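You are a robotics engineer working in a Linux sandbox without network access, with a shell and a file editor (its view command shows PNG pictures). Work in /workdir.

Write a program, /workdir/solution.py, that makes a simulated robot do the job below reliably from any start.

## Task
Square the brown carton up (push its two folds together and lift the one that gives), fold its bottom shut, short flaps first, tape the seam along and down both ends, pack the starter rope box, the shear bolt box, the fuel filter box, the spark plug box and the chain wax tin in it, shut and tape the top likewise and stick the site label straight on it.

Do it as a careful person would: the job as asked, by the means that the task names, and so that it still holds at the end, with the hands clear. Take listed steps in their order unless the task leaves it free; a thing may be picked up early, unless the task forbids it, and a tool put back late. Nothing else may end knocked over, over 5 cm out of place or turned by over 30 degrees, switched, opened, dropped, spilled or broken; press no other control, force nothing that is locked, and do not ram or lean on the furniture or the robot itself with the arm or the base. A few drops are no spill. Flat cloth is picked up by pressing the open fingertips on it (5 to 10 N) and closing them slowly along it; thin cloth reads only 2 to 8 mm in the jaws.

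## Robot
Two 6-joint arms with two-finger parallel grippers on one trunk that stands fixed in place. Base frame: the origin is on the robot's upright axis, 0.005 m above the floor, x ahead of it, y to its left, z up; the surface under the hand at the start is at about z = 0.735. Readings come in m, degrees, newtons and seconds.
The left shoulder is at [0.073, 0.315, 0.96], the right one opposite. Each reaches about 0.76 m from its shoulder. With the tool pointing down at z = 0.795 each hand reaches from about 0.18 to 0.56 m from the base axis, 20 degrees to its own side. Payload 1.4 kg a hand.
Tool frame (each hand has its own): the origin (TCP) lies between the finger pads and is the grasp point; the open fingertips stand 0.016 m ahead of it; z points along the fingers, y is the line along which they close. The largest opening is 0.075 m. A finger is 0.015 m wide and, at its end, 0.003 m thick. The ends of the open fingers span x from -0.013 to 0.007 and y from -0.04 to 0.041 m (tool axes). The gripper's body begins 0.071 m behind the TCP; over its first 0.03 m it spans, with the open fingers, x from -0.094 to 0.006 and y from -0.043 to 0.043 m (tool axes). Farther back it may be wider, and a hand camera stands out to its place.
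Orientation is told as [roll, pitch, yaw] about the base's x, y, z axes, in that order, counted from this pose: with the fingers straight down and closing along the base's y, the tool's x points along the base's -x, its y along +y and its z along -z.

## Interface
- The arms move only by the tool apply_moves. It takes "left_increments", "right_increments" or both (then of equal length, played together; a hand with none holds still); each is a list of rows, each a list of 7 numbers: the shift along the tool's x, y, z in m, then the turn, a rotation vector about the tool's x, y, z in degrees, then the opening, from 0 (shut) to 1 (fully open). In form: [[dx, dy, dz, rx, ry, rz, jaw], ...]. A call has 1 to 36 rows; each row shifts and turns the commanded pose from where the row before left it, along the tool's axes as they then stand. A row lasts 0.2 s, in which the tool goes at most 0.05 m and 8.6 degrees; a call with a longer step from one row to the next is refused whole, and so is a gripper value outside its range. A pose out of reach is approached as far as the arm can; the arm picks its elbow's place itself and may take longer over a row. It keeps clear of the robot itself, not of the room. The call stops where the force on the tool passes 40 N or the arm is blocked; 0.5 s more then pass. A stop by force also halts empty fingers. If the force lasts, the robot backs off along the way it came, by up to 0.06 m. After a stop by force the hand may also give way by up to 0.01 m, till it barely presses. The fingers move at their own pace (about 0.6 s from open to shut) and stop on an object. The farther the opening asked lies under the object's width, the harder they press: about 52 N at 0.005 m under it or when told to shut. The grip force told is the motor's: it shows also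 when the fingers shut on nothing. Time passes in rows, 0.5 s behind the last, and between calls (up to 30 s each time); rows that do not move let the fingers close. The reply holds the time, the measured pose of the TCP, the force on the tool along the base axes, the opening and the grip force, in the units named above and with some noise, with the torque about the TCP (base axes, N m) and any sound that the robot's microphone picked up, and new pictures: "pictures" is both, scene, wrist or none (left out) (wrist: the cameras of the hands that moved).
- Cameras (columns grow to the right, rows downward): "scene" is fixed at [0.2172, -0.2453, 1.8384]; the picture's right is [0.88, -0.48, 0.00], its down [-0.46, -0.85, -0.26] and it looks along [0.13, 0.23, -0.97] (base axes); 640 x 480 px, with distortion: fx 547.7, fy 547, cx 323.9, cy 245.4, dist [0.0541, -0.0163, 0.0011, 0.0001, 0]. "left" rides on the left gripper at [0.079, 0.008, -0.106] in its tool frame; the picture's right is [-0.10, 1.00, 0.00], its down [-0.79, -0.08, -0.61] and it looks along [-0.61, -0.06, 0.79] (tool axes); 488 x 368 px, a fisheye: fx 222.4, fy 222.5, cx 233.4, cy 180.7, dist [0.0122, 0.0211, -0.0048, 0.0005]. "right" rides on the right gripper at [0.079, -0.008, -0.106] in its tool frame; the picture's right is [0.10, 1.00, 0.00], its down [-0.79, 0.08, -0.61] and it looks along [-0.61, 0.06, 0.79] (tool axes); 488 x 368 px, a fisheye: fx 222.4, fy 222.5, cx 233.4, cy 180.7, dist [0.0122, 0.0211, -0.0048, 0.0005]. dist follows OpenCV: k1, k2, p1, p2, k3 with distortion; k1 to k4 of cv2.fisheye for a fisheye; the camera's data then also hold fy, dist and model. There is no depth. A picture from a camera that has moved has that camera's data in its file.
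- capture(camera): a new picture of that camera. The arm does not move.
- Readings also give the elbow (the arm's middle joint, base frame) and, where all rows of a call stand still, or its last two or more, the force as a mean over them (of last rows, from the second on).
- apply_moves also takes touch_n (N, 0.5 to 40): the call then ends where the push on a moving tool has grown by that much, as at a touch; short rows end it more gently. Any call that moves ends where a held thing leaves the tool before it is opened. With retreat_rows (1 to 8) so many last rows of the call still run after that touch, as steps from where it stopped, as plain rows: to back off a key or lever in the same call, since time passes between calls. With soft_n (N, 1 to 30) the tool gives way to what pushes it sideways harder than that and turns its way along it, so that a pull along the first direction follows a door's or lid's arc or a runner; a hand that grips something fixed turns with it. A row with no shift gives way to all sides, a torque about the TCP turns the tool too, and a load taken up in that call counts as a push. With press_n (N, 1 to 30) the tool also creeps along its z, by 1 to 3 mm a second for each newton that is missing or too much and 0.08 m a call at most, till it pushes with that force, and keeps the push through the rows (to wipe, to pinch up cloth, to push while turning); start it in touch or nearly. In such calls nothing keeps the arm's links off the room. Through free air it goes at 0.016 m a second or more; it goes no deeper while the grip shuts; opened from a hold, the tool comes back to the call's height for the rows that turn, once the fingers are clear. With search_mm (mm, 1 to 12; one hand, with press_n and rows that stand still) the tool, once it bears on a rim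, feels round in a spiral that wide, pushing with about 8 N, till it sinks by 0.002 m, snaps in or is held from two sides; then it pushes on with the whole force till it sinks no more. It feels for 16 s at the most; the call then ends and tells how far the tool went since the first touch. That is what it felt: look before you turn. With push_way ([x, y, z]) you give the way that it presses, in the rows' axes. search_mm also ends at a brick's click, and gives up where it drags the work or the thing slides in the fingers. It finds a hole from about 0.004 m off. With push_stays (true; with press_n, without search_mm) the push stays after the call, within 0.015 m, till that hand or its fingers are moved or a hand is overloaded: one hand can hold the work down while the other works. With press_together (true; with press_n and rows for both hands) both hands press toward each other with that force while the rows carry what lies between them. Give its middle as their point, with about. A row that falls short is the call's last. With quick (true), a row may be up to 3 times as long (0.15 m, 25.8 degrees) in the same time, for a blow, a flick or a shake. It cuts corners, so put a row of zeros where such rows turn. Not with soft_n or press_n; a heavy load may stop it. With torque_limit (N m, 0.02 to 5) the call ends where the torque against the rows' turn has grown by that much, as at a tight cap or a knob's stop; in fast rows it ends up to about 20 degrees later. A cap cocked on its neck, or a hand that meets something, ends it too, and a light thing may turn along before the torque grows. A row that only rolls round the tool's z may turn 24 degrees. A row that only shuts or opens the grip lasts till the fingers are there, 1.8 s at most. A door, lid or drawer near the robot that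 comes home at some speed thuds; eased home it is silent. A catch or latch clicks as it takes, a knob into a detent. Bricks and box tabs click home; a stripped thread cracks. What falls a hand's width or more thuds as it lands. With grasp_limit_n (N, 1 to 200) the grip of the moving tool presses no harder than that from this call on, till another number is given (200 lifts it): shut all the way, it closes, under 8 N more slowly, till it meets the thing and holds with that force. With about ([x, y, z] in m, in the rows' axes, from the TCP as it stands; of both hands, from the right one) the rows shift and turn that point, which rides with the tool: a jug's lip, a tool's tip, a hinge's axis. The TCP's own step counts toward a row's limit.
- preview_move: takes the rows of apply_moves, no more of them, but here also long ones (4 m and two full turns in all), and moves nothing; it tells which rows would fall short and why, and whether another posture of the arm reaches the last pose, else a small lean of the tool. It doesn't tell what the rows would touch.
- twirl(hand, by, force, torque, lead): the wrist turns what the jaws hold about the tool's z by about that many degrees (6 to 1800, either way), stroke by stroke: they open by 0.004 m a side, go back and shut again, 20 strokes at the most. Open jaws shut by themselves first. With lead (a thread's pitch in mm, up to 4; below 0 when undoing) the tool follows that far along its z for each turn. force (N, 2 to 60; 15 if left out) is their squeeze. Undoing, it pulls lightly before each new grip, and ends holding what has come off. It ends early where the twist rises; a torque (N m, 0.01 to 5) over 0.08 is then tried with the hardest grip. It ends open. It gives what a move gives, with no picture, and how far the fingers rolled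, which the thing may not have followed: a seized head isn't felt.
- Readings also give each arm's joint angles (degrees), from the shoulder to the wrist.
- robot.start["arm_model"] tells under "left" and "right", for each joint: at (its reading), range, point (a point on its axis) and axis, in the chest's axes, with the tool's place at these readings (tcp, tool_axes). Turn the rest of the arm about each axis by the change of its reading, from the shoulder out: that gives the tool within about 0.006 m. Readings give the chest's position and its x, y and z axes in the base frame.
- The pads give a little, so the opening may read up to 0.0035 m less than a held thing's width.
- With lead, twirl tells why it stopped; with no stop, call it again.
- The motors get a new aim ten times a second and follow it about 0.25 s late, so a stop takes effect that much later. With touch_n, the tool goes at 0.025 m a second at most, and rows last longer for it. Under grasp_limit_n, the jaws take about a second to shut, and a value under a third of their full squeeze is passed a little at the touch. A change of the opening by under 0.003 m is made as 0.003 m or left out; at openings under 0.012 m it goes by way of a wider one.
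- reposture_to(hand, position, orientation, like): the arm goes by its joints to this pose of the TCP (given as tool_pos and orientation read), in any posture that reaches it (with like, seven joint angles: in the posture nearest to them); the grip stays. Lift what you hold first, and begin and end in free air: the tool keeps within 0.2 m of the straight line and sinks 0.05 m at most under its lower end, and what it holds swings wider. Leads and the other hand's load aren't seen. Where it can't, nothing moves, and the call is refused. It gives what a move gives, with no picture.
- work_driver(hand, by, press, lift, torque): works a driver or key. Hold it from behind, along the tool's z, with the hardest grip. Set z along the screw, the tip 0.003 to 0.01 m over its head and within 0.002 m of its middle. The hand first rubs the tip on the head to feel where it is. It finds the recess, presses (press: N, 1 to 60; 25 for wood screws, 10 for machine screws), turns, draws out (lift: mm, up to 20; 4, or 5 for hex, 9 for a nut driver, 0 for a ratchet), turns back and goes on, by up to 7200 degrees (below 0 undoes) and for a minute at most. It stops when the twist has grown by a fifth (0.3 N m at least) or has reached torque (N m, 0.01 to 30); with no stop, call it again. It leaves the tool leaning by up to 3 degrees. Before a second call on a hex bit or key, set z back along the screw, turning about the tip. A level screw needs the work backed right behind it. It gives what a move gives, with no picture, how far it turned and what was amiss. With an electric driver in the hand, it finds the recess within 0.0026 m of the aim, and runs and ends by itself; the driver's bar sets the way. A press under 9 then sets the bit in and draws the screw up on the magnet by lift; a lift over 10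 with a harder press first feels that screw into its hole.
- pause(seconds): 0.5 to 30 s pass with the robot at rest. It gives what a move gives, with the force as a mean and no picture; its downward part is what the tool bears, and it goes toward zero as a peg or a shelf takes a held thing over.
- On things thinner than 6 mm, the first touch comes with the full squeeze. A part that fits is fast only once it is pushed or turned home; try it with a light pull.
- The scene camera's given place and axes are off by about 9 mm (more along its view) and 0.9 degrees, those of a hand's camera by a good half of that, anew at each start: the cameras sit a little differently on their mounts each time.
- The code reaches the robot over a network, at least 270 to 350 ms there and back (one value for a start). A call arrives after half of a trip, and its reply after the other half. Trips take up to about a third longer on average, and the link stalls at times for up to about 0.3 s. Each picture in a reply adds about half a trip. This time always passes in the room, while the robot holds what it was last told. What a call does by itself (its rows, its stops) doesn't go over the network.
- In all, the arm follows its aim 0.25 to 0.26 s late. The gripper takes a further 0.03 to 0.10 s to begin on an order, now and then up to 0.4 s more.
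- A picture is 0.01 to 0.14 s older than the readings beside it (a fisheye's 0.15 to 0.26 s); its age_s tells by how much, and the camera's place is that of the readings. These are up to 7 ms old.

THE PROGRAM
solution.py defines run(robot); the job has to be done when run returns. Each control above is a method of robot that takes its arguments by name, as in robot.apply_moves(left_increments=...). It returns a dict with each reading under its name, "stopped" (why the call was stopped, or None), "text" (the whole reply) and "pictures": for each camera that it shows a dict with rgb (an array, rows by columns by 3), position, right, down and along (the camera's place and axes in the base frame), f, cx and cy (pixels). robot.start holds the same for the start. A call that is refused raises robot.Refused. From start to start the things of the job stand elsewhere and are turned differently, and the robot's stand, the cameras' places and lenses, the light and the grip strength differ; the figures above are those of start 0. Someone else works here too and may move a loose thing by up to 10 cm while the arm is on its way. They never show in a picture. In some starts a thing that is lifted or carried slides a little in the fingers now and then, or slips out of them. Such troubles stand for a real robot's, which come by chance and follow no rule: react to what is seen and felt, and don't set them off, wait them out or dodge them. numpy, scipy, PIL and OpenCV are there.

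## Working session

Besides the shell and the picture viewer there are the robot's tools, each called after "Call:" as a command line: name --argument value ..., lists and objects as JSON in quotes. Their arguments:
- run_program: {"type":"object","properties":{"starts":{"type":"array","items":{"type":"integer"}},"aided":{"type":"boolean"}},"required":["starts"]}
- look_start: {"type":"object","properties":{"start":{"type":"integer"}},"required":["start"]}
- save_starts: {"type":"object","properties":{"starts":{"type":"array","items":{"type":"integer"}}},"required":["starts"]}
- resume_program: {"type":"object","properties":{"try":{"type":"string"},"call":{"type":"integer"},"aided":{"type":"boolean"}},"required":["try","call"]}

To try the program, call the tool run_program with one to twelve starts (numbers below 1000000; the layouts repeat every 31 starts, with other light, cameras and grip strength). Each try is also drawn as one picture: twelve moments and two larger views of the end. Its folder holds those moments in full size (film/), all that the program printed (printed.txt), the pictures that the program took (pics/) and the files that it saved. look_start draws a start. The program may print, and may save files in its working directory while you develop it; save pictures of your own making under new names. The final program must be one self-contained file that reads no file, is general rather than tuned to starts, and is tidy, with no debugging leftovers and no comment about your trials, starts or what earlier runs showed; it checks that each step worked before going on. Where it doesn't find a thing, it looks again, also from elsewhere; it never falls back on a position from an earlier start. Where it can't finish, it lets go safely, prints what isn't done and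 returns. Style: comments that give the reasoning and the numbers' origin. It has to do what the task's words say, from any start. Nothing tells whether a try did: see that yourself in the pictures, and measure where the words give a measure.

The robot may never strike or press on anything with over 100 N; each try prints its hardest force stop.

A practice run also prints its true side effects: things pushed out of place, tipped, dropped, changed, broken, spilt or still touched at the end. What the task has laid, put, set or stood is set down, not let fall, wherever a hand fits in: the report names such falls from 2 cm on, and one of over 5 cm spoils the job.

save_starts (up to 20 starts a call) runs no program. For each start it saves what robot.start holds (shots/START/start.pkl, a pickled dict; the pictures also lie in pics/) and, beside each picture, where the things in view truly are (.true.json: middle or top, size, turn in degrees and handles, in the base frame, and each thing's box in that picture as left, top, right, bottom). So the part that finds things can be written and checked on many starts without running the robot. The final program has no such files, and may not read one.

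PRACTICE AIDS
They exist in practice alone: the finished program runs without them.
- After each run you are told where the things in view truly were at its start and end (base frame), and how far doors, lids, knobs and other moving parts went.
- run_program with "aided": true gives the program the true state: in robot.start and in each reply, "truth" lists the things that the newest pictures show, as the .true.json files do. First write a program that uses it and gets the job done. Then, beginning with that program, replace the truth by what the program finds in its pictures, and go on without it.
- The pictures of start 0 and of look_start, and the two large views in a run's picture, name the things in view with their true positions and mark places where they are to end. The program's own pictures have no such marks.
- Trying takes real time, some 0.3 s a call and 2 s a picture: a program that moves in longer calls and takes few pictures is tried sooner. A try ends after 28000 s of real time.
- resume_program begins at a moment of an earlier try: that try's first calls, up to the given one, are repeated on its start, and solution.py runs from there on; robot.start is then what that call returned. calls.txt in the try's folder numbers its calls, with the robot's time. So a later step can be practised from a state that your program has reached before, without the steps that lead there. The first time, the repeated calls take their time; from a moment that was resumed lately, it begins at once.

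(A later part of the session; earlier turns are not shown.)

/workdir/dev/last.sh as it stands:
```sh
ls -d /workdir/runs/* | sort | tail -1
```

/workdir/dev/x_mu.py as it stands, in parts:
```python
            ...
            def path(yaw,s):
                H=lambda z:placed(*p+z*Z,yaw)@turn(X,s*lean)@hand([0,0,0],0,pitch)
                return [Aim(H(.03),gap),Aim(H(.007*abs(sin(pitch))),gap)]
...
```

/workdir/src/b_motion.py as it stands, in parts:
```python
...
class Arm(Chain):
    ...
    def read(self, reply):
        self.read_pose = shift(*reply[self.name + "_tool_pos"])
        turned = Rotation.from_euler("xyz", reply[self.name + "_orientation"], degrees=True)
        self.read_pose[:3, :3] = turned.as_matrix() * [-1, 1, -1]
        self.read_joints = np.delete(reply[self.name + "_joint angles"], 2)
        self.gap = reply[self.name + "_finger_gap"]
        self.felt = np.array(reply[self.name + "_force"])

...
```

```bash
cd /workdir && cat dev/ls.sh dev/lg.sh dev/mk.py && cat dev/hook.py | head -150; nproc; ls -d runs/* tries/* 2>/dev/null | tail -3
```

```text
# short logs of all starts of a run (default newest): only troubles and carton fits after a change
r=${1:-$(ls /workdir/runs | tail -1 | cut -c1-3)}
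for d in /workdir/runs/${r}_start${2:-*}; do echo "#### $(basename $d)"; sh /workdir/dev/lg.sh $d | grep -vE ' m(0\.[5-9].|1\.00) [0-9]+ d\[-?[0-4] -?[0-4] -?[0-2]\]' | grep -vE '^ (take|down|slide \[-?0\. -?0\. -?0\.\]|>)|here$' | sed -E 's/^(== [0-9]+) [^#]*(#[0-9]+).*/\1 \2/; s/ \[0\.[0-9]+, -?0\.[0-9]+\] -?[0-9]+$//; s/ (box|carton)//' | uniq | cut -c1-230; done
cat ${1:-$(/workdir/dev/last.sh)}/log.txt | sed -E 's/ p\[[^]]*\]//g; s/ g0.000//g; s/ [a-z][bt]f=0//g; s/\[ +/[/g; s/  +/ /g; s/ (bbf|fbf|lbf|rbf)=90//g; s/brown=//'
# mk.py [from=RUN_startS:STEP] [stop=K] [dbg=N] [x=extra.py]  -> solution.py (dev build)
import sys,glob,pickle
A=dict(a.split('=') for a in sys.argv[1:]);C={k:int(v) for k,v in A.items() if k in('stop','dbg','split')}
if 'cams' in A: C['cams']=A['cams']
if 'from' in A:
    r,k=A['from'].split(':');r,s=r.split('_');d=glob.glob('/workdir/runs/%03d_start%s'%(int(r),s))[0];C['src']=d+'/state%02d.pkl'%int(k);C['first']=int(A.get('first',k))
    print('resume',d.split('/')[-1],pickle.load(open(C['src'],'rb'))[1]['n'])
s=''.join(open(f).read() for f in sorted(glob.glob('/workdir/src/*.py')))+'\nCFG=%r\n'%C+open('/workdir/dev/freeze.py').read()+open('/workdir/dev/hook.py').read()+(open(A['x']).read() if 'x' in A else '')
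compile(s,'solution.py','exec');open('/workdir/solution.py','w').write(s)

# ======== dev hook
np.set_printoptions(precision=3,suppress=True,linewidth=220)
class G: n=0;t=0;b=None;f=None;truth={};seen={};views=[]
def LOG(*a):
    if G.f is None: G.f=open('log.txt','w')
    print(*['%.4g'%x if isinstance(x,float) else x for x in a],file=G.f,flush=True)
def TRUE():
    S=G.seen
    return ' '.join('%s=%d'%(''.join(w[0] for w in n.split()),t['now']) for n,t in sorted(S.items()) if 'now' in t and abs(t['now'])>2 and n not in('back wall','right wall'))+''.join(' %s=%s %d'%(n[:5],S[n]['centre'][:2],S[n]['yaw']) for n in ('brown carton',) if n in S)
def STATE(b,arms=None):
    return ' '.join('|%s e%s %.0fd F%s g%d'%(a.name[0],((apply(a.pose,a.aim.at)-apply(a.aim.pose,a.aim.at))*1e3).round().astype(int),norm(change_of(a.pose,a.aim.pose)[3:]),a.felt.round().astype(int),a.gap*1e3) for a in arms or b.arms)
def DBG(tag,level=1):
    b=G.b
    if level<=CFG.get('dbg',1):
        r=_call(b,'apply_moves',**{a.name+'_increments':[[0]*6+[float(a.aim.gap/OPENING)]] for a in b.arms},pictures=CFG.get('cams','both'))
        for a in b.arms:
            if a.name in r['pictures']: View(r['pictures'][a.name],a,b.arms)
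    LOG('  >',tag,'#%d t=%.0f'%(G.n,G.t),STATE(b),TRUE())
_call0=Rig.call
def _call(s,control,**k):
    G.n+=1
    r=_call0(s,control,**k);G.t=r['t']
    G.seen={t['name'].replace('brown carton ',''):t for t in r.get('truth',[])};G.truth.update(G.seen)
    odd={a:v for a,v in r.items() if not a.startswith(('left_','right_','chest','left joints','right joints','stopped ')) and a not in('t','text','truth','pictures','stops so far') and v}
    if 'scene' in (r.get('pictures') or {}): os.makedirs('views',exist_ok=True);pickle.dump(dict(r['pictures']['scene']),open('views/%03d_scene.pkl'%G.n,'wb'))
    if odd and list(odd)!=['heard'] or 'thud' in str(odd): LOG('  !! #%d'%G.n,odd,STATE(s))
    return r
Rig.call=_call
_move=Rig.move
def _mv(s,paths,speed=.12,rest=0,**k):
    n=CFG.get('split',0);L=max(map(len,paths.values()))
    if not n or speed>.2 or L<=n: return _move(s,paths,speed,rest,**k)
    h=''
    for i in range(0,L,n):
        r=_move(s,{a:p[i:i+n] or p[-1:] for a,p in paths.items()},speed,rest*(i+n>=L),**k);h+=r['heard'];DBG('%d/%d'%(min(i+n,L),L))
    return dict(r,heard=h)
Rig.move=_mv
_vinit=View.__init__
def _vi(s,*a):
    _vinit(s,*a);s.n=G.n;os.makedirs('views',exist_ok=True)
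    pickle.dump(dict(s.__dict__,arm=s.arm.name,loads={a.name:tuple(x)[1:] for a,x in s.loads.items()},states={a.name:x for a,x in s.states.items()}),open('views/%03d_%s.pkl'%(G.n,s.arm.name),'wb'))
View.__init__=_vi
_acc=Thing.accept
def _ac(s,f):
    old=s.pose;r=_acc(s,f)
    if G.n>18 or not r: LOG('  fit #%d'%G.n,s.name,'' if r else 'NO',f.values[:2],np.round(f.values[2:]).astype(int),'m%.2f %d'%(f.match,f.shown),'' if old is None else 'd%s'%np.round(np.r_[(f.values[:2]-old[:2,3])*1e3,wrap(f.values[2]-yaw_of(old))]).astype(int),TRUE() if s.name=='carton' else '')
    return r
Thing.accept=_ac
_finit=Failed.__init__
def _fi(s,*a):
    _finit(s,*a);LOG('  FAILED #%d'%G.n,*a);G.lost=getattr(G,'lost',0)+('nowhere' in a[0])
    if G.lost>1: raise KeyError('lost')
Failed.__init__=_fi
def run(robot):
    import traceback
    first=0;src=CFG.get('src')
    if src:
        class R0: start=pickle.load(open('/workdir/shots/0/start.pkl','rb'))
        b=Bench(R0);b.robot=robot;m=thaw(b,src);G.n=m['n'];first=CFG['first'];G.truth=m.get('truth',{})
    else: b=Bench(robot)
    G.b=b
    try:
        for k,(name,step,*ar) in enumerate(STEPS):
            if k<first: continue
            freeze(b,'state%02d.pkl'%k,n=G.n,truth=G.truth)
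            if k>=CFG.get('stop',99): break
            LOG('== %d %s #%d t=%.0f cpu=%.0f'%(k,name,G.n,G.t,time.process_time()));persist(step,b,*ar)
        else: freeze(b,'state%02d.pkl'%(k+1),n=G.n,truth=G.truth)
        if 'extra' in globals(): extra(b);freeze(b,'state99.pkl',n=G.n,truth=G.truth)
        LOG('== END #%d t=%.0f'%(G.n,G.t))
    except Exception as e:
        LOG(traceback.format_exc() if not isinstance(e,Failed) and getattr(G,"lost",0)<2 else ' <- '.join('%s:%d'%(x.name,x.lineno) for x in traceback.extract_tb(e.__traceback__)[::-1]));freeze(b,'fail.pkl',n=G.n,truth=G.truth);print('FAIL',e)
        CFG['dbg']=9;DBG('fail')
def peek(b,arm,P,ways):
    for yaw,pitch,d in ways:
        aim=Aim(hand(P,yaw,pitch)@turn(Y,-20)@shift(z=-d)@turn(Y,20)@shift(*FINGERTIP-arm.mount[:3,3]),0)
        if room(arm,[aim],b.obstacles()+b.other_arm(arm))>.005: b.travel({arm:aim});b.look([arm]);LOG('peek',G.n,yaw,pitch,d);return
    LOG('no peek')
def INSIDE(b):
    c=G.truth['brown carton'];F=placed(*c['centre'][:2],0,c['yaw'])@shift(y=-.077);F=F@turn(Z,180*(F[0,1]<0));z=.96-b.left.shoulder[2,3]
    return ' '.join('%s%s y%d t%s;'%(g.name.split()[1],(apply(inv(F),np.array(t['centre'])-z*Z)*1e3).round().astype(int),wrap(t['yaw']-c['yaw'],180),t.get('tilt','')) for g in b.goods for t in [G.seen.get(g.name)] if t and norm(np.array(t['centre'][:2])-F[:2,3])<.13)
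2
runs/108_start20
runs/109_start20
runs/110_start20
```

```bash
cd /workdir && cp -r src /tmp/src_bak14 && cat > dev/sm.py <<'E'
# sm.py [run] : one line per start
import sys,glob,re,os
r=sys.argv[1] if len(sys.argv)>1 else sorted(os.listdir('/workdir/runs'))[-1][:3]
for d in sorted(glob.glob('/workdir/runs/%03d_start*'%int(r)),key=lambda d:int(d.split('start')[1])):
    out=[];step='';last=''
    if not os.path.exists(d+'/log.txt'): print(d[-11:],open(d+'/printed.txt').read());continue
    for l in open(d+'/log.txt'):
        m=re.match(r'== (\w+) .*?#(\d+) t=(\d+)',l) or re.match(r'== (END) #(\d+) t=(\d+)',l)
        if m: step='[%s#%s]'%m.groups()[:2]; e=step+' t'+m[3] if m[1]=='END' else None;step=step*(not e)
        elif 'FAILED' in l: e='!'+l.split('FAILED ')[1].strip().replace('the ','')+';'
        elif re.match(r'  (park|regrasp) ',l): e=l.split()[0][0]+':'+l.split()[2]
        elif l.startswith('  spot') and 'here' not in l: e='mv'
        elif 'thud' in l: e='THUD'+l.split()[1]
        elif 'Error' in l: e=l.strip()
        else: e=None
        if e: out.append(step+e);step=''
    print(d.split('/')[-1].replace('start',''),' '.join(out))
E
python3 dev/sm.py 106; python3 dev/mk.py dbg=0
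```

```text
106_4 [1#18]p:gun [4#71]mv [5#92]!#115 a part of seam is bare; !#135 a part of seam is bare; !#155 a part of seam is bare; !#175 a part of seam is bare;
106_7 [1#18]p:filter p:plug [4#80]mv [5#101]!#124 a part of seam is bare; !#144 a part of seam is bare; !#164 a part of seam is bare; !#180 tape gun is held up;
106_20 [1#18]p:filter [4#72]mv [7#120]!#126 carton did not tip over; !#134 carton did not tip over; !#142 carton did not tip over; !#150 carton did not tip over;
106_29 [1#18]p:filter [4#67]mv [5#88]!#111 a part of seam is bare; !#131 tape has not run from end to end in one piece; !#144 reposture_to was refused: it found no way there; nothing moved; !#144 a move ended early (out of reach); !#158 reposture_to was refused: it found no way there; nothing moved; !#158 a move ended early (out of reach); !#161 a move ended early (out of reach);
```

Call:
run_program --starts '[0,4,7,12,17,29]' --aided true

```text
start 0: the program ran to its end; ended at 1161 s after 326 calls; force stops 1, the hardest at 40 N; side effects: none; picture: runs/111_start0/film.png
truly, at the start (base frame, m): starter rope box middle [0.285, 0.084, 0.747], turned 69.0 degrees; brown carton inside top [0.428, 0.096, 0.814], turned -97.0 degrees; shear bolt box middle [0.244, 0.434, 0.75], turned -151.0 degrees; fuel filter box middle [0.38, 0.435, 0.754], turned -156.0 degrees; spark plug box middle [0.293, 0.236, 0.748], turned -94.0 degrees; chain wax tin middle [0.37, -0.466, 0.753], turned -73.0 degrees; site label middle [0.487, 0.297, 0.81], turned -84.0 degrees; red tape gun middle [0.451, -0.296, 0.764], turned 11.0 degrees; brown carton right wall middle [0.45, -0.094, 0.739], turned to 2.0 degrees (shut 90.0, open 0.0); brown carton right bottom flap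 middle [0.366, -0.083, 0.739], turned to -0.0 degrees (shut 90.0, open 0.0); brown carton right top flap middle [0.535, -0.103, 0.739], turned to -0.0 degrees (shut 90.0, open 0.0); brown carton back wall middle [0.455, -0.058, 0.746], turned to 178.0 degrees (shut 90.0, open 0.0); brown carton back bottom flap middle [0.366, -0.048, 0.746], turned to 0.0 degrees (shut 90.0, open 0.0); brown carton back top flap middle [0.543, -0.069, 0.746], turned to 0.0 degrees (shut 90.0, open 0.0)
truly, at the end (base frame, m): brown carton middle [0.384, 0.067, 0.788], turned 27.0 degrees; site label middle [0.451, 0.017, 0.84], turned -63.0 degrees; label feeder middle [0.513, 0.3, 0.773], turned -84.0 degrees; red tape gun middle [0.458, -0.293, 0.764], turned 12.0 degrees
truly, parts that move: brown carton right wall turns from 90 (shut) to 0 (open) degrees: 2 at the start, 2 to 135 on the way, 89.8 at the end; brown carton right bottom flap turns from 90 (shut) to 0 (open) degrees: -0 at the start, -0 to 160.4 on the way, 89.9 at the end; brown carton right top flap turns from 90 (shut) to 0 (open) degrees: -0 at the start, -7.5 to 162.4 on the way, 100.7 at the end; brown carton back wall turns from 90 (shut) to 0 (open) degrees: 178 at the start, 45 to 178 on the way, 90.2 at the end; brown carton back bottom flap turns from 90 (shut) to 0 (open) degrees: 0 at the start, -6.8 to 90.8 on the way, 90 at the end; brown carton back top flap turns from 90 (shut) to 0 (open) degrees: 0 at the start, -1.3 to 90.8 on the way, 90.6 at the end; brown carton left bottom flap turns from 90 (shut) to 0 (open) degrees: 0 at the start, 0 to 164.1 on the way, 89.7 at the end; brown carton left wall turns from 90 (shut) to 0 (open) degrees: 2 at the start, 2 to 135 on the way, 89.8 at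 the end
Once more, since a move ended early (stopped in row 14 (left hand): the force on the tool passed its limit at 40 N (the readings are from after the stop); the commanded pose is now the measured one).
Once more, since a move ended early (out of reach).
The label is not seen straight on the carton.

start 4: the program ran to its end; ended at 532 s after 154 calls; force stops 0; side effects: none; picture: runs/111_start4/film.png
truly, at the start (base frame, m): brown carton middle [0.389, -0.015, 0.744], turned -109.0 degrees; starter rope box middle [0.534, 0.338, 0.754], turned 88.0 degrees; brown carton inside top [0.347, -0.001, 0.821], turned -109.0 degrees; shear bolt box middle [0.333, 0.441, 0.757], turned 163.0 degrees; fuel filter box middle [0.401, 0.171, 0.761], turned 179.0 degrees; spark plug box middle [0.4, 0.297, 0.755], turned 26.0 degrees; chain wax tin middle [0.383, -0.511, 0.76], turned -23.0 degrees; site label middle [0.534, 0.197, 0.817], turned -83.0 degrees; label feeder middle [0.56, 0.2, 0.78], turned -83.0 degrees; red tape gun middle [0.451, -0.324, 0.771], turned -2.0 degrees; brown carton left bottom flap middle [0.319, 0.045, 0.75], turned to 0.0 degrees (shut 90.0, open 0.0); brown carton left wall middle [0.4, 0.018, 0.75], turned to 2.0 degrees (shut 90.0, open 0.0); brown carton front bottom flap middle [0.305, 0.013, 0.744], turned to 0.0 degrees (shut 90.0, open 0.0); brown carton right wall middle [0.33, -0.191, 0.746], turned to 2.0 degrees (shut 90.0, open 0.0); brown carton right top flap middle [0.41, -0.218, 0.746], turned to -0.0 degrees (shut 90.0, open 0.0); brown carton right bottom flap middle [0.249, -0.164, 0.746], turned to -0.0 degrees (shut 90.0, open 0.0)
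truly, at the end (base frame, m): brown carton middle [0.424, -0.057, 0.869], turned 179.0 degrees; starter rope box middle [0.534, 0.338, 0.754], turned 88.0 degrees; brown carton inside top [0.422, -0.134, 0.913], turned 179.0 degrees; shear bolt box middle [0.333, 0.441, 0.757], turned 163.0 degrees; fuel filter box middle [0.401, 0.171, 0.761], turned 179.0 degrees; spark plug box middle [0.4, 0.297, 0.755], turned 26.0 degrees; chain wax tin middle [0.383, -0.511, 0.76], turned -23.0 degrees; site label middle [0.534, 0.197, 0.817], turned -83.0 degrees; brown carton back wall middle [0.423, -0.211, 0.869], turned to 89.1 degrees (shut 90.0, open 0.0); red tape gun middle [0.441, -0.499, 0.769], turned -26.0 degrees; brown carton right wall middle [0.312, -0.131, 0.869], turned to 90.8 degrees (shut 90.0, open 0.0); brown carton right bottom flap middle [0.349, -0.131, 0.908], turned to 100.4 degrees (shut 90.0, open 0.0); brown carton back bottom flap middle [0.424, -0.172, 0.919], turned to 90.7 degrees (shut 90.0, open 0.0); brown carton back top flap middle [0.423, -0.21, 0.78], turned to 1.3 degrees (shut 90.0, open 0.0); brown carton right top flap middle [0.312, -0.131, 0.784], turned to 0.2 degrees (shut 90.0, open 0.0); brown carton front bottom flap middle [0.423, -0.095, 0.919], turned to 90.8 degrees (shut 90.0, open 0.0)
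truly, parts that move: brown carton left bottom flap turns from 90 (shut) to 0 (open) degrees: 0 at the start, -0.1 to 165.4 on the way, 99 at the end; brown carton left wall turns from 90 (shut) to 0 (open) degrees: 2 at the start, 2 to 135 on the way, 90.8 at the end; brown carton front bottom flap turns from 90 (shut) to 0 (open) degrees: 0 at the start, -1.5 to 90.8 on the way, 90.8 at the end; brown carton right wall turns from 90 (shut) to 0 (open) degrees: 2 at the start, 2 to 135 on the way, 90.8 at the end; brown carton right top flap turns from 90 (shut) to 0 (open) degrees: -0 at the start, -0 to 0.2 on the way, 0.2 at the end; brown carton right bottom flap turns from 90 (shut) to 0 (open) degrees: -0 at the start, -0 to 163.9 on the way, 100.4 at the end; brown carton back top flap turns from 90 (shut) to 0 (open) degrees: 0 at the start, -0.3 to 1.9 on the way, 1.3 at the end; brown carton back wall turns from 90 (shut) to 0 (open) degrees: 178 at the start, 45 to 178 on the way, 89.1 at the end
Once more, since a move ended early (stopped in row 1 (right hand): the held thing left the tool; the commanded pose is now the measured one).
FAIL the tape gun is nowhere to be seen

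start 7: the program ran to its end; ended at 654 s after 211 calls; force stops 0; side effects: none; picture: runs/111_start7/film.png
truly, at the start (base frame, m): brown carton middle [0.478, -0.014, 0.733], turned -99.0 degrees; starter rope box middle [0.599, 0.325, 0.743], turned -32.0 degrees; brown carton inside top [0.433, -0.007, 0.81], turned -99.0 degrees; shear bolt box middle [0.437, 0.295, 0.746], turned -82.0 degrees; fuel filter box middle [0.459, 0.157, 0.75], turned 83.0 degrees; spark plug box middle [0.372, 0.16, 0.744], turned -161.0 degrees; chain wax tin middle [0.293, -0.494, 0.749], turned 180.0 degrees; site label middle [0.616, 0.181, 0.806], turned -99.0 degrees; brown carton back bottom flap middle [0.366, -0.148, 0.742], turned to 0.0 degrees (shut 90.0, open 0.0); brown carton front bottom flap middle [0.39, 0.0, 0.733], turned to 0.0 degrees (shut 90.0, open 0.0); brown carton left bottom flap middle [0.399, 0.034, 0.74], turned to 0.0 degrees (shut 90.0, open 0.0); brown carton back wall middle [0.453, -0.162, 0.742], turned to 178.0 degrees (shut 90.0, open 0.0); brown carton left wall middle [0.483, 0.021, 0.74], turned to 2.0 degrees (shut 90.0, open 0.0); brown carton back top flap middle [0.541, -0.176, 0.742], turned to 0.0 degrees (shut 90.0, open 0.0); brown carton front top flap middle [0.565, -0.028, 0.733], turned to 0.0 degrees (shut 90.0, open 0.0); brown carton left top flap middle [0.567, 0.007, 0.74], turned to 0.0 degrees (shut 90.0, open 0.0)
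truly, at the end (base frame, m): brown carton middle [0.338, 0.01, 0.784], turned 65.0 degrees; starter rope box middle [0.516, 0.472, 0.743], turned -14.0 degrees; brown carton inside top [0.407, -0.022, 0.739], turned 65.0 degrees; shear bolt box middle [0.437, 0.295, 0.746], turned -82.0 degrees; fuel filter box middle [0.489, 0.386, 0.75], turned 157.0 degrees; spark plug box middle [0.41, 0.446, 0.744], turned -122.0 degrees; chain wax tin middle [0.293, -0.494, 0.749], turned 180.0 degrees; site label middle [0.616, 0.181, 0.806], turned -99.0 degrees; brown carton back top flap middle [0.476, -0.057, 0.873], turned to -0.3 degrees (shut 90.0, open 0.0); brown carton left top flap middle [0.36, -0.124, 0.869], turned to 1.2 degrees (shut 90.0, open 0.0); brown carton right top flap middle [0.453, 0.078, 0.869], turned to 0.9 degrees (shut 90.0, open 0.0); brown carton front top flap middle [0.338, 0.01, 0.873], turned to 1.1 degrees (shut 90.0, open 0.0); brown carton back wall middle [0.476, -0.057, 0.784], turned to 89.0 degrees (shut 90.0, open 0.0); brown carton left wall middle [0.36, -0.125, 0.784], turned to 91.0 degrees (shut 90.0, open 0.0); brown carton right wall middle [0.454, 0.078, 0.784], turned to 91.0 degrees (shut 90.0, open 0.0); brown carton back bottom flap middle [0.441, -0.041, 0.733], turned to 90.6 degrees (shut 90.0, open 0.0)
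truly, parts that move: brown carton back bottom flap turns from 90 (shut) to 0 (open) degrees: 0 at the start, -5.5 to 90.7 on the way, 90.6 at the end; brown carton front bottom flap turns from 90 (shut) to 0 (open) degrees: 0 at the start, -0.8 to 90.6 on the way, 90.6 at the end; brown carton left bottom flap turns from 90 (shut) to 0 (open) degrees: 0 at the start, 0 to 164.4 on the way, 97.4 at the end; brown carton back wall turns from 90 (shut) to 0 (open) degrees: 178 at the start, 45 to 178 on the way, 89 at the end; brown carton left wall turns from 90 (shut) to 0 (open) degrees: 2 at the start, 2 to 135 on the way, 91 at the end; brown carton back top flap turns from 90 (shut) to 0 (open) degrees: 0 at the start, -0.3 to 1 on the way, -0.3 at the end; brown carton front top flap turns from 90 (shut) to 0 (open) degrees: 0 at the start, 0 to 2.5 on the way, 1.1 at the end; brown carton left top flap turns from 90 (shut) to 0 (open) degrees: 0 at the start, 0 to 1.3 on the way, 1.2 at the end
Once more, since there is no room to take the starter rope box.
Once more, since there is no room to take the starter rope box.
Once more, since the left hand cannot reach that far.
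FAIL the left hand cannot reach that far

start 12: the program ran to its end; ended at 446 s after 139 calls; force stops 0; side effects: sp gun is still touched; picture: runs/111_start12/film.png
truly, at the start (base frame, m): starter rope box middle [0.415, 0.433, 0.747], turned -138.0 degrees; brown carton inside top [0.438, 0.033, 0.813], turned -79.0 degrees; shear bolt box middle [0.319, 0.295, 0.75], turned -115.0 degrees; fuel filter box middle [0.458, 0.204, 0.754], turned 147.0 degrees; spark plug box middle [0.337, 0.201, 0.748], turned 58.0 degrees; chain wax tin middle [0.509, -0.464, 0.752], turned -122.0 degrees; site label middle [0.542, 0.274, 0.81], turned -79.0 degrees; brown carton front bottom flap middle [0.395, 0.025, 0.737], turned to 0.0 degrees (shut 90.0, open 0.0); brown carton left bottom flap middle [0.392, 0.06, 0.743], turned to 0.0 degrees (shut 90.0, open 0.0); brown carton back bottom flap middle [0.425, -0.122, 0.746], turned to 0.0 degrees (shut 90.0, open 0.0); brown carton right bottom flap middle [0.436, -0.156, 0.739], turned to -0.0 degrees (shut 90.0, open 0.0); brown carton left wall middle [0.475, 0.077, 0.743], turned to 2.0 degrees (shut 90.0, open 0.0); brown carton back wall middle [0.512, -0.105, 0.746], turned to 178.0 degrees (shut 90.0, open 0.0); brown carton right wall middle [0.519, -0.139, 0.739], turned to 2.0 degrees (shut 90.0, open 0.0); label feeder middle [0.568, 0.279, 0.772], turned -79.0 degrees; brown carton left top flap middle [0.558, 0.094, 0.743], turned to 0.0 degrees (shut 90.0, open 0.0)
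truly, at the end (base frame, m): brown carton middle [0.364, 0.022, 0.861], turned -167.0 degrees; starter rope box middle [0.415, 0.433, 0.747], turned -138.0 degrees; brown carton inside top [0.381, -0.053, 0.906], turned -167.0 degrees; shear bolt box middle [0.319, 0.295, 0.75], turned -115.0 degrees; fuel filter box middle [0.296, 0.43, 0.754], turned -117.0 degrees; spark plug box middle [0.415, 0.536, 0.748], turned 33.0 degrees; chain wax tin middle [0.509, -0.464, 0.752], turned -122.0 degrees; site label middle [0.542, 0.274, 0.81], turned -79.0 degrees; red tape gun middle [0.531, -0.015, 1.17], turned -5.0 degrees; brown carton front bottom flap middle [0.371, -0.008, 0.935], turned to 53.4 degrees (shut 90.0, open 0.0); brown carton right bottom flap middle [0.306, -0.071, 0.905], turned to 94.1 degrees (shut 90.0, open 0.0); brown carton left bottom flap middle [0.45, -0.035, 0.903], turned to 97.1 degrees (shut 90.0, open 0.0); brown carton back bottom flap middle [0.385, -0.099, 0.935], turned to 53.4 degrees (shut 90.0, open 0.0); brown carton right wall middle [0.269, -0.079, 0.861], turned to 87.4 degrees (shut 90.0, open 0.0); brown carton left wall middle [0.487, -0.028, 0.861], turned to 87.4 degrees (shut 90.0, open 0.0); brown carton front top flap middle [0.364, 0.022, 0.773], turned to 0.9 degrees (shut 90.0, open 0.0)
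truly, parts that move: brown carton front bottom flap turns from 90 (shut) to 0 (open) degrees: 0 at the start, -1.5 to 90.7 on the way, 53.4 at the end; brown carton left bottom flap turns from 90 (shut) to 0 (open) degrees: 0 at the start, 0 to 162.6 on the way, 97.1 at the end; brown carton back bottom flap turns from 90 (shut) to 0 (open) degrees: 0 at the start, -5.3 to 90.7 on the way, 53.4 at the end; brown carton right bottom flap turns from 90 (shut) to 0 (open) degrees: -0 at the start, -0 to 157.5 on the way, 94.1 at the end; brown carton left wall turns from 90 (shut) to 0 (open) degrees: 2 at the start, 2 to 135 on the way, 87.4 at the end; brown carton back wall turns from 90 (shut) to 0 (open) degrees: 178 at the start, 45 to 178 on the way, 92.6 at the end; brown carton right wall turns from 90 (shut) to 0 (open) degrees: 2 at the start, 2 to 135 on the way, 87.4 at the end; brown carton left top flap turns from 90 (shut) to 0 (open) degrees: 0 at the start, 0 to 0 on the way, 0 at the end
Once more, since the fuel filter box is not where the hands expect it.
Once more, since a move ended early (out of reach).
Once more, since the tape gun is held up.
Once more, since a move ended early (out of reach).
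FAIL the carton is not where the hands expect it

start 17: the program ran to its end; ended at 220 s after 69 calls; force stops 0; side effects: none; picture: runs/111_start17/film.png
truly, at the start (base frame, m): brown carton middle [0.386, 0.044, 0.746], turned -58.0 degrees; starter rope box middle [0.351, 0.402, 0.756], turned 107.0 degrees; brown carton inside top [0.348, 0.02, 0.823], turned -58.0 degrees; shear bolt box middle [0.248, 0.402, 0.759], turned 173.0 degrees; fuel filter box middle [0.374, 0.268, 0.763], turned -139.0 degrees; spark plug box middle [0.559, 0.404, 0.757], turned 85.0 degrees; chain wax tin middle [0.591, -0.493, 0.762], turned -145.0 degrees; site label middle [0.516, 0.252, 0.819], turned -85.0 degrees; brown carton left bottom flap middle [0.295, 0.028, 0.752], turned to 0.0 degrees (shut 90.0, open 0.0); brown carton front bottom flap middle [0.311, -0.003, 0.746], turned to 0.0 degrees (shut 90.0, open 0.0); brown carton left wall middle [0.367, 0.074, 0.752], turned to 2.0 degrees (shut 90.0, open 0.0); brown carton back bottom flap middle [0.391, -0.13, 0.755], turned to 0.0 degrees (shut 90.0, open 0.0); brown carton left top flap middle [0.439, 0.119, 0.752], turned to 0.0 degrees (shut 90.0, open 0.0); brown carton back wall middle [0.466, -0.082, 0.755], turned to 178.0 degrees (shut 90.0, open 0.0); brown carton right bottom flap middle [0.413, -0.157, 0.748], turned to -0.0 degrees (shut 90.0, open 0.0); brown carton front top flap middle [0.461, 0.092, 0.746], turned to 0.0 degrees (shut 90.0, open 0.0)
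truly, at the end (base frame, m): brown carton middle [0.431, 0.016, 0.746], turned -57.0 degrees; starter rope box middle [0.351, 0.402, 0.756], turned 107.0 degrees; brown carton inside top [0.394, -0.008, 0.823], turned -57.0 degrees; shear bolt box middle [0.248, 0.402, 0.759], turned 173.0 degrees; fuel filter box middle [0.374, 0.268, 0.763], turned -139.0 degrees; spark plug box middle [0.559, 0.404, 0.757], turned 85.0 degrees; chain wax tin middle [0.591, -0.493, 0.762], turned -145.0 degrees; site label middle [0.516, 0.252, 0.819], turned -85.0 degrees; brown carton left wall middle [0.411, 0.046, 0.76], turned to 7.6 degrees (shut 90.0, open 0.0); brown carton left top flap middle [0.482, 0.093, 0.76], turned to -0.0 degrees (shut 90.0, open 0.0); brown carton left bottom flap middle [0.34, -0.001, 0.76], turned to 0.0 degrees (shut 90.0, open 0.0); brown carton front top flap middle [0.505, 0.065, 0.746], turned to 0.7 degrees (shut 90.0, open 0.0); brown carton front bottom flap middle [0.357, -0.033, 0.746], turned to 0.1 degrees (shut 90.0, open 0.0); label feeder middle [0.541, 0.254, 0.782], turned -85.0 degrees; brown carton back wall middle [0.513, -0.108, 0.769], turned to 172.4 degrees (shut 90.0, open 0.0); brown carton back top flap middle [0.587, -0.06, 0.769], turned to -0.0 degrees (shut 90.0, open 0.0)
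truly, parts that move: brown carton left bottom flap turns from 90 (shut) to 0 (open) degrees: 0 at the start, 0 to 0 on the way, 0 at the end; brown carton front bottom flap turns from 90 (shut) to 0 (open) degrees: 0 at the start, 0 to 0.1 on the way, 0.1 at the end; brown carton left wall turns from 90 (shut) to 0 (open) degrees: 2 at the start, 2 to 37.7 on the way, 7.6 at the end; brown carton back bottom flap turns from 90 (shut) to 0 (open) degrees: 0 at the start, 0 to 0.1 on the way, 0.1 at the end; brown carton left top flap turns from 90 (shut) to 0 (open) degrees: 0 at the start, 0 to 0 on the way, -0 at the end; brown carton back wall turns from 90 (shut) to 0 (open) degrees: 178 at the start, 142.3 to 178 on the way, 172.4 at the end; brown carton right bottom flap turns from 90 (shut) to 0 (open) degrees: -0 at the start, -0.2 to -0 on the way, -0.2 at the end; brown carton front top flap turns from 90 (shut) to 0 (open) degrees: 0 at the start, 0 to 0.7 on the way, 0.7 at the end
Once more, since the carton does not stay square.
Once more, since the carton does not stay square.
Once more, since the carton does not stay square.
FAIL the carton does not stay square

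start 29: the program ran to its end; ended at 1041 s after 304 calls; force stops 0; side effects: sp gun is still touched; picture: runs/111_start29/film.png
truly, at the start (base frame, m): brown carton middle [0.372, -0.087, 0.75], turned -88.0 degrees; starter rope box middle [0.488, 0.338, 0.76], turned -155.0 degrees; brown carton inside top [0.327, -0.088, 0.826], turned -88.0 degrees; shear bolt box middle [0.358, 0.243, 0.763], turned -155.0 degrees; fuel filter box middle [0.391, 0.119, 0.767], turned -26.0 degrees; spark plug box middle [0.298, 0.126, 0.761], turned -99.0 degrees; chain wax tin middle [0.219, -0.616, 0.765], turned -48.0 degrees; site label middle [0.538, 0.153, 0.823], turned -97.0 degrees; brown carton front bottom flap middle [0.283, -0.089, 0.75], turned to 0.0 degrees (shut 90.0, open 0.0); brown carton left bottom flap middle [0.286, -0.054, 0.756], turned to 0.0 degrees (shut 90.0, open 0.0); brown carton back bottom flap middle [0.288, -0.239, 0.759], turned to 0.0 degrees (shut 90.0, open 0.0); brown carton left wall middle [0.371, -0.052, 0.756], turned to 2.0 degrees (shut 90.0, open 0.0); brown carton back wall middle [0.376, -0.236, 0.759], turned to 178.0 degrees (shut 90.0, open 0.0); brown carton front top flap middle [0.461, -0.084, 0.75], turned to 0.0 degrees (shut 90.0, open 0.0); brown carton left top flap middle [0.456, -0.049, 0.756], turned to 0.0 degrees (shut 90.0, open 0.0); brown carton back top flap middle [0.465, -0.234, 0.759], turned to 0.0 degrees (shut 90.0, open 0.0)
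truly, at the end (base frame, m): brown carton middle [0.399, 0.006, 0.8], turned 20.0 degrees; site label middle [0.538, 0.153, 0.823], turned -97.0 degrees; red tape gun middle [0.486, -0.044, 1.078], turned 14.0 degrees; brown carton left top flap middle [0.354, -0.093, 0.843], turned to 96.6 degrees (shut 90.0, open 0.0); brown carton front top flap middle [0.412, -0.03, 0.85], turned to 90.9 degrees (shut 90.0, open 0.0); brown carton left wall middle [0.318, -0.105, 0.8], turned to 91.0 degrees (shut 90.0, open 0.0); brown carton back top flap middle [0.435, -0.104, 0.85], turned to 90.5 degrees (shut 90.0, open 0.0); brown carton right top flap middle [0.493, -0.041, 0.839], turned to 101.7 degrees (shut 90.0, open 0.0); brown carton back wall middle [0.448, -0.14, 0.8], turned to 89.0 degrees (shut 90.0, open 0.0); brown carton right wall middle [0.529, -0.029, 0.8], turned to 91.0 degrees (shut 90.0, open 0.0); label feeder middle [0.563, 0.15, 0.785], turned -97.0 degrees; leaflet middle [0.72, -0.138, 0.88], turned -112.0 degrees
truly, parts that move: brown carton front bottom flap turns from 90 (shut) to 0 (open) degrees: 0 at the start, -1.5 to 90.7 on the way, 90 at the end; brown carton left bottom flap turns from 90 (shut) to 0 (open) degrees: 0 at the start, 0 to 163.3 on the way, 89.7 at the end; brown carton back bottom flap turns from 90 (shut) to 0 (open) degrees: 0 at the start, -6.7 to 90.7 on the way, 90.1 at the end; brown carton left wall turns from 90 (shut) to 0 (open) degrees: 2 at the start, 2 to 135 on the way, 91 at the end; brown carton back wall turns from 90 (shut) to 0 (open) degrees: 178 at the start, 45 to 178 on the way, 89 at the end; brown carton front top flap turns from 90 (shut) to 0 (open) degrees: 0 at the start, 0 to 90.9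 on the way, 90.9 at the end; brown carton left top flap turns from 90 (shut) to 0 (open) degrees: 0 at the start, 0 to 156.9 on the way, 96.6 at the end; brown carton back top flap turns from 90 (shut) to 0 (open) degrees: 0 at the start, -1.1 to 90.6 on the way, 90.5 at the end
Once more, since a move ended early (out of reach).
Once more, since a move ended early (out of reach).
Once more, since a move ended early (out of reach).
FAIL a move ended early (out of reach)
```

```bash
cd /workdir; python3 dev/sm.py
```

```text
111_0 [1#18]p:rope p:gun !#51 a move ended early (stopped in row 14 (left hand): force on tool passed its limit at 40 N (readings are from after stop); commanded pose is now measured one); [4#90]mv [8#152]mv [14#240]mv [15#261]!#277 a move ended early (out of reach); [END#326] t1161
111_4 [1#18]p:gun [2#42]!#48 a move ended early (stopped in row 1 (right hand): held thing left tool; commanded pose is now measured one); [4#83]mv [6#127]THUD#128 !#129 a move ended early (stopped in row 36 (right hand): held thing left tool; commanded pose is now measured one); !#153 tape gun is nowhere to be seen;
111_7 [1#18]p:filter p:plug p:gun [4#89]mv [8#151]mv r:rope !#169 there is no room to take starter rope box; r:rope !#182 there is no room to take starter rope box; r:rope !#195 left hand cannot reach that far; r:rope !#208 left hand cannot reach that far;
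111_12 [1#18]p:filter !#20 fuel filter box is not where hands expect it; p:plug [4#84]mv [5#105]!#113 reposture_to was refused: it found no way there; nothing moved; !#113 a move ended early (out of reach); !#121 tape gun is held up; !#126 a move ended early (out of reach); !#133 a move ended early (out of reach); !#136 carton is not where hands expect it;
111_17 [1#18]p:gun !#42 carton does not stay square; !#50 carton does not stay square; !#58 carton does not stay square; !#66 carton does not stay square;
111_29 [1#18]p:filter [4#67]mv [8#129]mv p:plug [14#221]mv [15#242]!#258 reposture_to was refused: it found no way there; nothing moved; !#258 a move ended early (out of reach); !#272 a move ended early (out of reach); !#286 a move ended early (out of reach); !#300 a move ended early (out of reach);
```

```bash
cd /workdir && for s in 0 4 12 29; do echo "## $s"; grep '!!' runs/111_start$s/log.txt | cut -c1-520; done; sh dev/lg.sh runs/111_start0 | tail -12 | cut -c1-330; sed -n '/== 1 /,$p' runs/111_start17/log.txt | cut -c1-200 | grep -v 'fit.*gun'
```

```text
## 0
  !! #49 {'stopped': 'stopped in row 14 (left hand): the force on the tool passed its limit at 40 N (the readings are from after the stop); the commanded pose is now the measured one'} |l e[ 0 -2  0] 2d F[0 0 1] g0 |r e[-4 80 48] 1d F[ 0 -1  0] g48
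  !! #276 {'left hand out of reach, approached as far as the arm can': 'row 5 (row 5: the arm would meet the other arm; short by 0.007 m and 1.0 degrees)'} |l e[ 1 -3  1] 1d F[-1  2  6] g34 |r e[10  0  2] 2d F[5 1 6] g21
## 4
  !! #47 {'stopped': 'stopped in row 1 (right hand): the held thing left the tool; the commanded pose is now the measured one'} |l e[0 0 3] 0d F[-1  0 -2] g0 |r e[7 6 7] 2d F[-1  0  2] g26
  !! #128 {'stopped': 'stopped in row 36 (right hand): the held thing left the tool; the commanded pose is now the measured one', 'heard': 'thud'} |l e[ 2  3 -8] 1d F[ 3 -2  1] g0 |r e[ 354 -253  -66] 107d F[0 0 0] g0
## 12
  !! #112 {'right hand out of reach, approached as far as the arm can': 'row 25 (row 25: the arm would meet the other arm; short by 0.023 m and 7.0 degrees)'} |l e[1 0 1] 0d F[-2  3 -2] g74 |r e[-15 306 335] 100d F[ 4  1 -2] g21
  !! #125 {'right hand out of reach, approached as far as the arm can': 'row 19 (row 19: the arm would meet the other arm; short by 0.008 m and 1.0 degrees)'} |l e[-3 -1  0] 1d F[-2  3 -3] g74 |r e[-19  47  49] 32d F[ 3  1 -2] g21
  !! #132 {'left hand out of reach, approached as far as the arm can': 'row 1 (row 1: the arm would meet the other arm; short by 0.021 m and 1.0 degrees)'} |l e[-3  2 -2] 1d F[-2  2 -2] g74 |r e[-2 -1 -3] 1d F[-3 -1 -5] g21
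## 29
  !! #257 {'left hand out of reach, approached as far as the arm can': 'row 6 (row 6: the arm would meet the other arm; short by 0.006 m and 1.0 degrees)'} |l e[-2 -3  2] 1d F[0 1 4] g37 |r e[11  0  1] 2d F[3 0 7] g21
  !! #271 {'left hand out of reach, approached as far as the arm can': 'row 7 (row 7: the arm would meet the other arm; short by 0.013 m and 2.0 degrees)'} |l e[-16   9   2] 3d F[-2  2  7] g35 |r e[10 -2  1] 2d F[2 0 7] g21
  !! #285 {'left hand out of reach, approached as far as the arm can': 'row 6 (row 6: the arm would meet the other arm; short by 0.008 m and 2.0 degrees)'} |l e[-13   7   1] 3d F[-1  2  6] g35 |r e[10 -3  0] 2d F[4 0 6] g21
  !! #299 {'left hand out of reach, approached as far as the arm can': 'row 6 (row 6: the arm would meet the other arm; short by 0.013 m and 2.0 degrees)'} |l e[-12   8   1] 3d F[-3  3  5] g34 |r e[10 -2  0] 2d F[4 1 7] g21
 down |r e[-3 0 0] 0d F[1 0 -2] g21
 fit #302 tape gun [0.454 -0.29 ] [12] m0.82 479 d[12 3 0] 
== 17 stick the label on #302 t=1056 cpu=97
 spot [0.411 -0.001] 27 0.01162 here
 fit #304 label [0.481 0.296] [7] m0.96 182 d[-1 0 1] 
 > peeled #308 t=1075 |l e[1 1 1] 0d F[1 0 -1] g0 |r e[1 -2 1] 1d F[-1 1 -2] g41 btf=90 ftf=91 ltf=103 lw=89 [0.384, 0.067] 27
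 fit #310 carton [0.413 -0.002] [-152 90 90 90 90 90] m0.91 654 d[2 -1 1] btf=90 ftf=91 lbf=89 ltf=103 lw=89 [0.384, 0.067] 27
 fit #313 carton [0.413 -0.002] [-153 90 90 90 90 90] m0.87 1339 d[0 0 -1] btf=90 ftf=91 ltf=103 lw=89 rtf=102 [0.384, 0.067] 27
 fit #325 carton [0.414 -0.002] [-153 90 90 90 90 90] m0.79 1489 d[1 0 0] btf=90 ftf=91 lbf=89 ltf=101 lw=89 rtf=100 [0.384, 0.067] 27
 label Fit(values=array([-0.006, 0.003, -0.615]), match=np.float64(0.32514217947618956), shown=np.float64(403.5564573227797), doubt=array([0.001, 0.001, 1.834])) -0.9981 {'name': 'site label', 'centre': [0.451, 0.017, 0.84], 'size': [0.076, 0.114, 0.0], 'yaw': -63.0, 'tilt': 1, 'foot_top_z': [0.839, 0.84]}
== 18 take the hands away #325 t=1155 cpu=100
== END #326 t=1161
== 1 square the carton up #18 t=47 cpu=10
  slide [0.06  0.025 0.   ]
  park tape gun
  take tape gun |r e[-1  2  1] 0d F[ 1 -1  1] g21
  down |r e[-2  0  2] 0d F[ 1  0 -4] g21
  fit #29 carton  [ 0.419 -0.02 ] [-58   1   0   0   1  -2] m1.00 1212 d[0 0 0]  brown=[0.386, 0.044] -58
  fit #31 carton  [ 0.47  -0.056] [-57   2   1   0   2  -2] m0.98 1086 d[-3  1  1]  brown=[0.435, 0.008] -57
  slide [ 0.  0. -0.]
  fit #33 carton  [ 0.47  -0.056] [-57   2   1   1   2  -1] m0.99 952 d[0 0 0]  brown=[0.435, 0.008] -57
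gave True 14 |l e[-2  0 -2] 0d F[-4  6  9] g0 |r e[-16  12  -8] 4d F[ 6 -8  1] g70
  fit #42 carton NO [ 0.471 -0.1  ] [-57 105   1   1   2  -1] m0.13 728 d[ -8 -30   0] lw=7 brown=[0.431, 0.016] -57
  fit #42 carton  [ 0.467 -0.046] [-56   7   1   1   3  -1] m0.98 874 d[-13  24   0] lw=7 brown=[0.431, 0.016] -57
  FAILED #42 the carton does not stay square
  fit #46 carton  [ 0.468 -0.046] [-56   6   1   2   3   0] m0.97 704 d[1 0 0] lw=7 brown=[0.431, 0.016] -57
  fit #50 carton NO [ 0.452 -0.094] [-41  84   1   2   3   0] m0.12 612 d[-24 -35  15] lw=7 brown=[0.431, 0.016] -57
  fit #50 carton  [ 0.468 -0.046] [-56   7   1   2   3   0] m0.95 862 d[-8 14  0] lw=7 brown=[0.431, 0.016] -57
  FAILED #50 the carton does not stay square
  fit #54 carton  [ 0.468 -0.045] [-56   7   1   2   3   0] m0.87 803 d[0 0 0] lw=7 brown=[0.431, 0.016] -57
  fit #58 carton NO [ 0.456 -0.076] [-34  66   1   2   3   0] m0.09 659 d[-22 -16  23] lw=7 brown=[0.431, 0.016] -57
  fit #58 carton  [ 0.468 -0.045] [-56   6   1   2   3   0] m0.91 915 d[-9 15  0] lw=7 brown=[0.431, 0.016] -57
  FAILED #58 the carton does not stay square
  fit #62 carton  [ 0.467 -0.046] [-56   6   1   3   3   1] m0.85 829 d[-1  0  0] lw=7 brown=[0.431, 0.016] -57
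  fit #66 carton NO [ 0.451 -0.089] [-43  82   1   3   3   1] m0.13 666 d[-27 -30  14] lw=7 brown=[0.431, 0.016] -57
  fit #66 carton  [ 0.468 -0.045] [-57   6   1   3   3   1] m0.91 926 d[-10  14   0] lw=7 brown=[0.431, 0.016] -57
  FAILED #66 the carton does not stay square
square_up:1757 <- persist:1451 <- run:2576
  > fail #69 t=220 |l e[ 5 10 16] 4d F[ 1 -1 -2] g0 |r e[ 16 -30  38] 16d F[3 0 1] g69 lw=7 brown=[0.431, 0.016] -57
```

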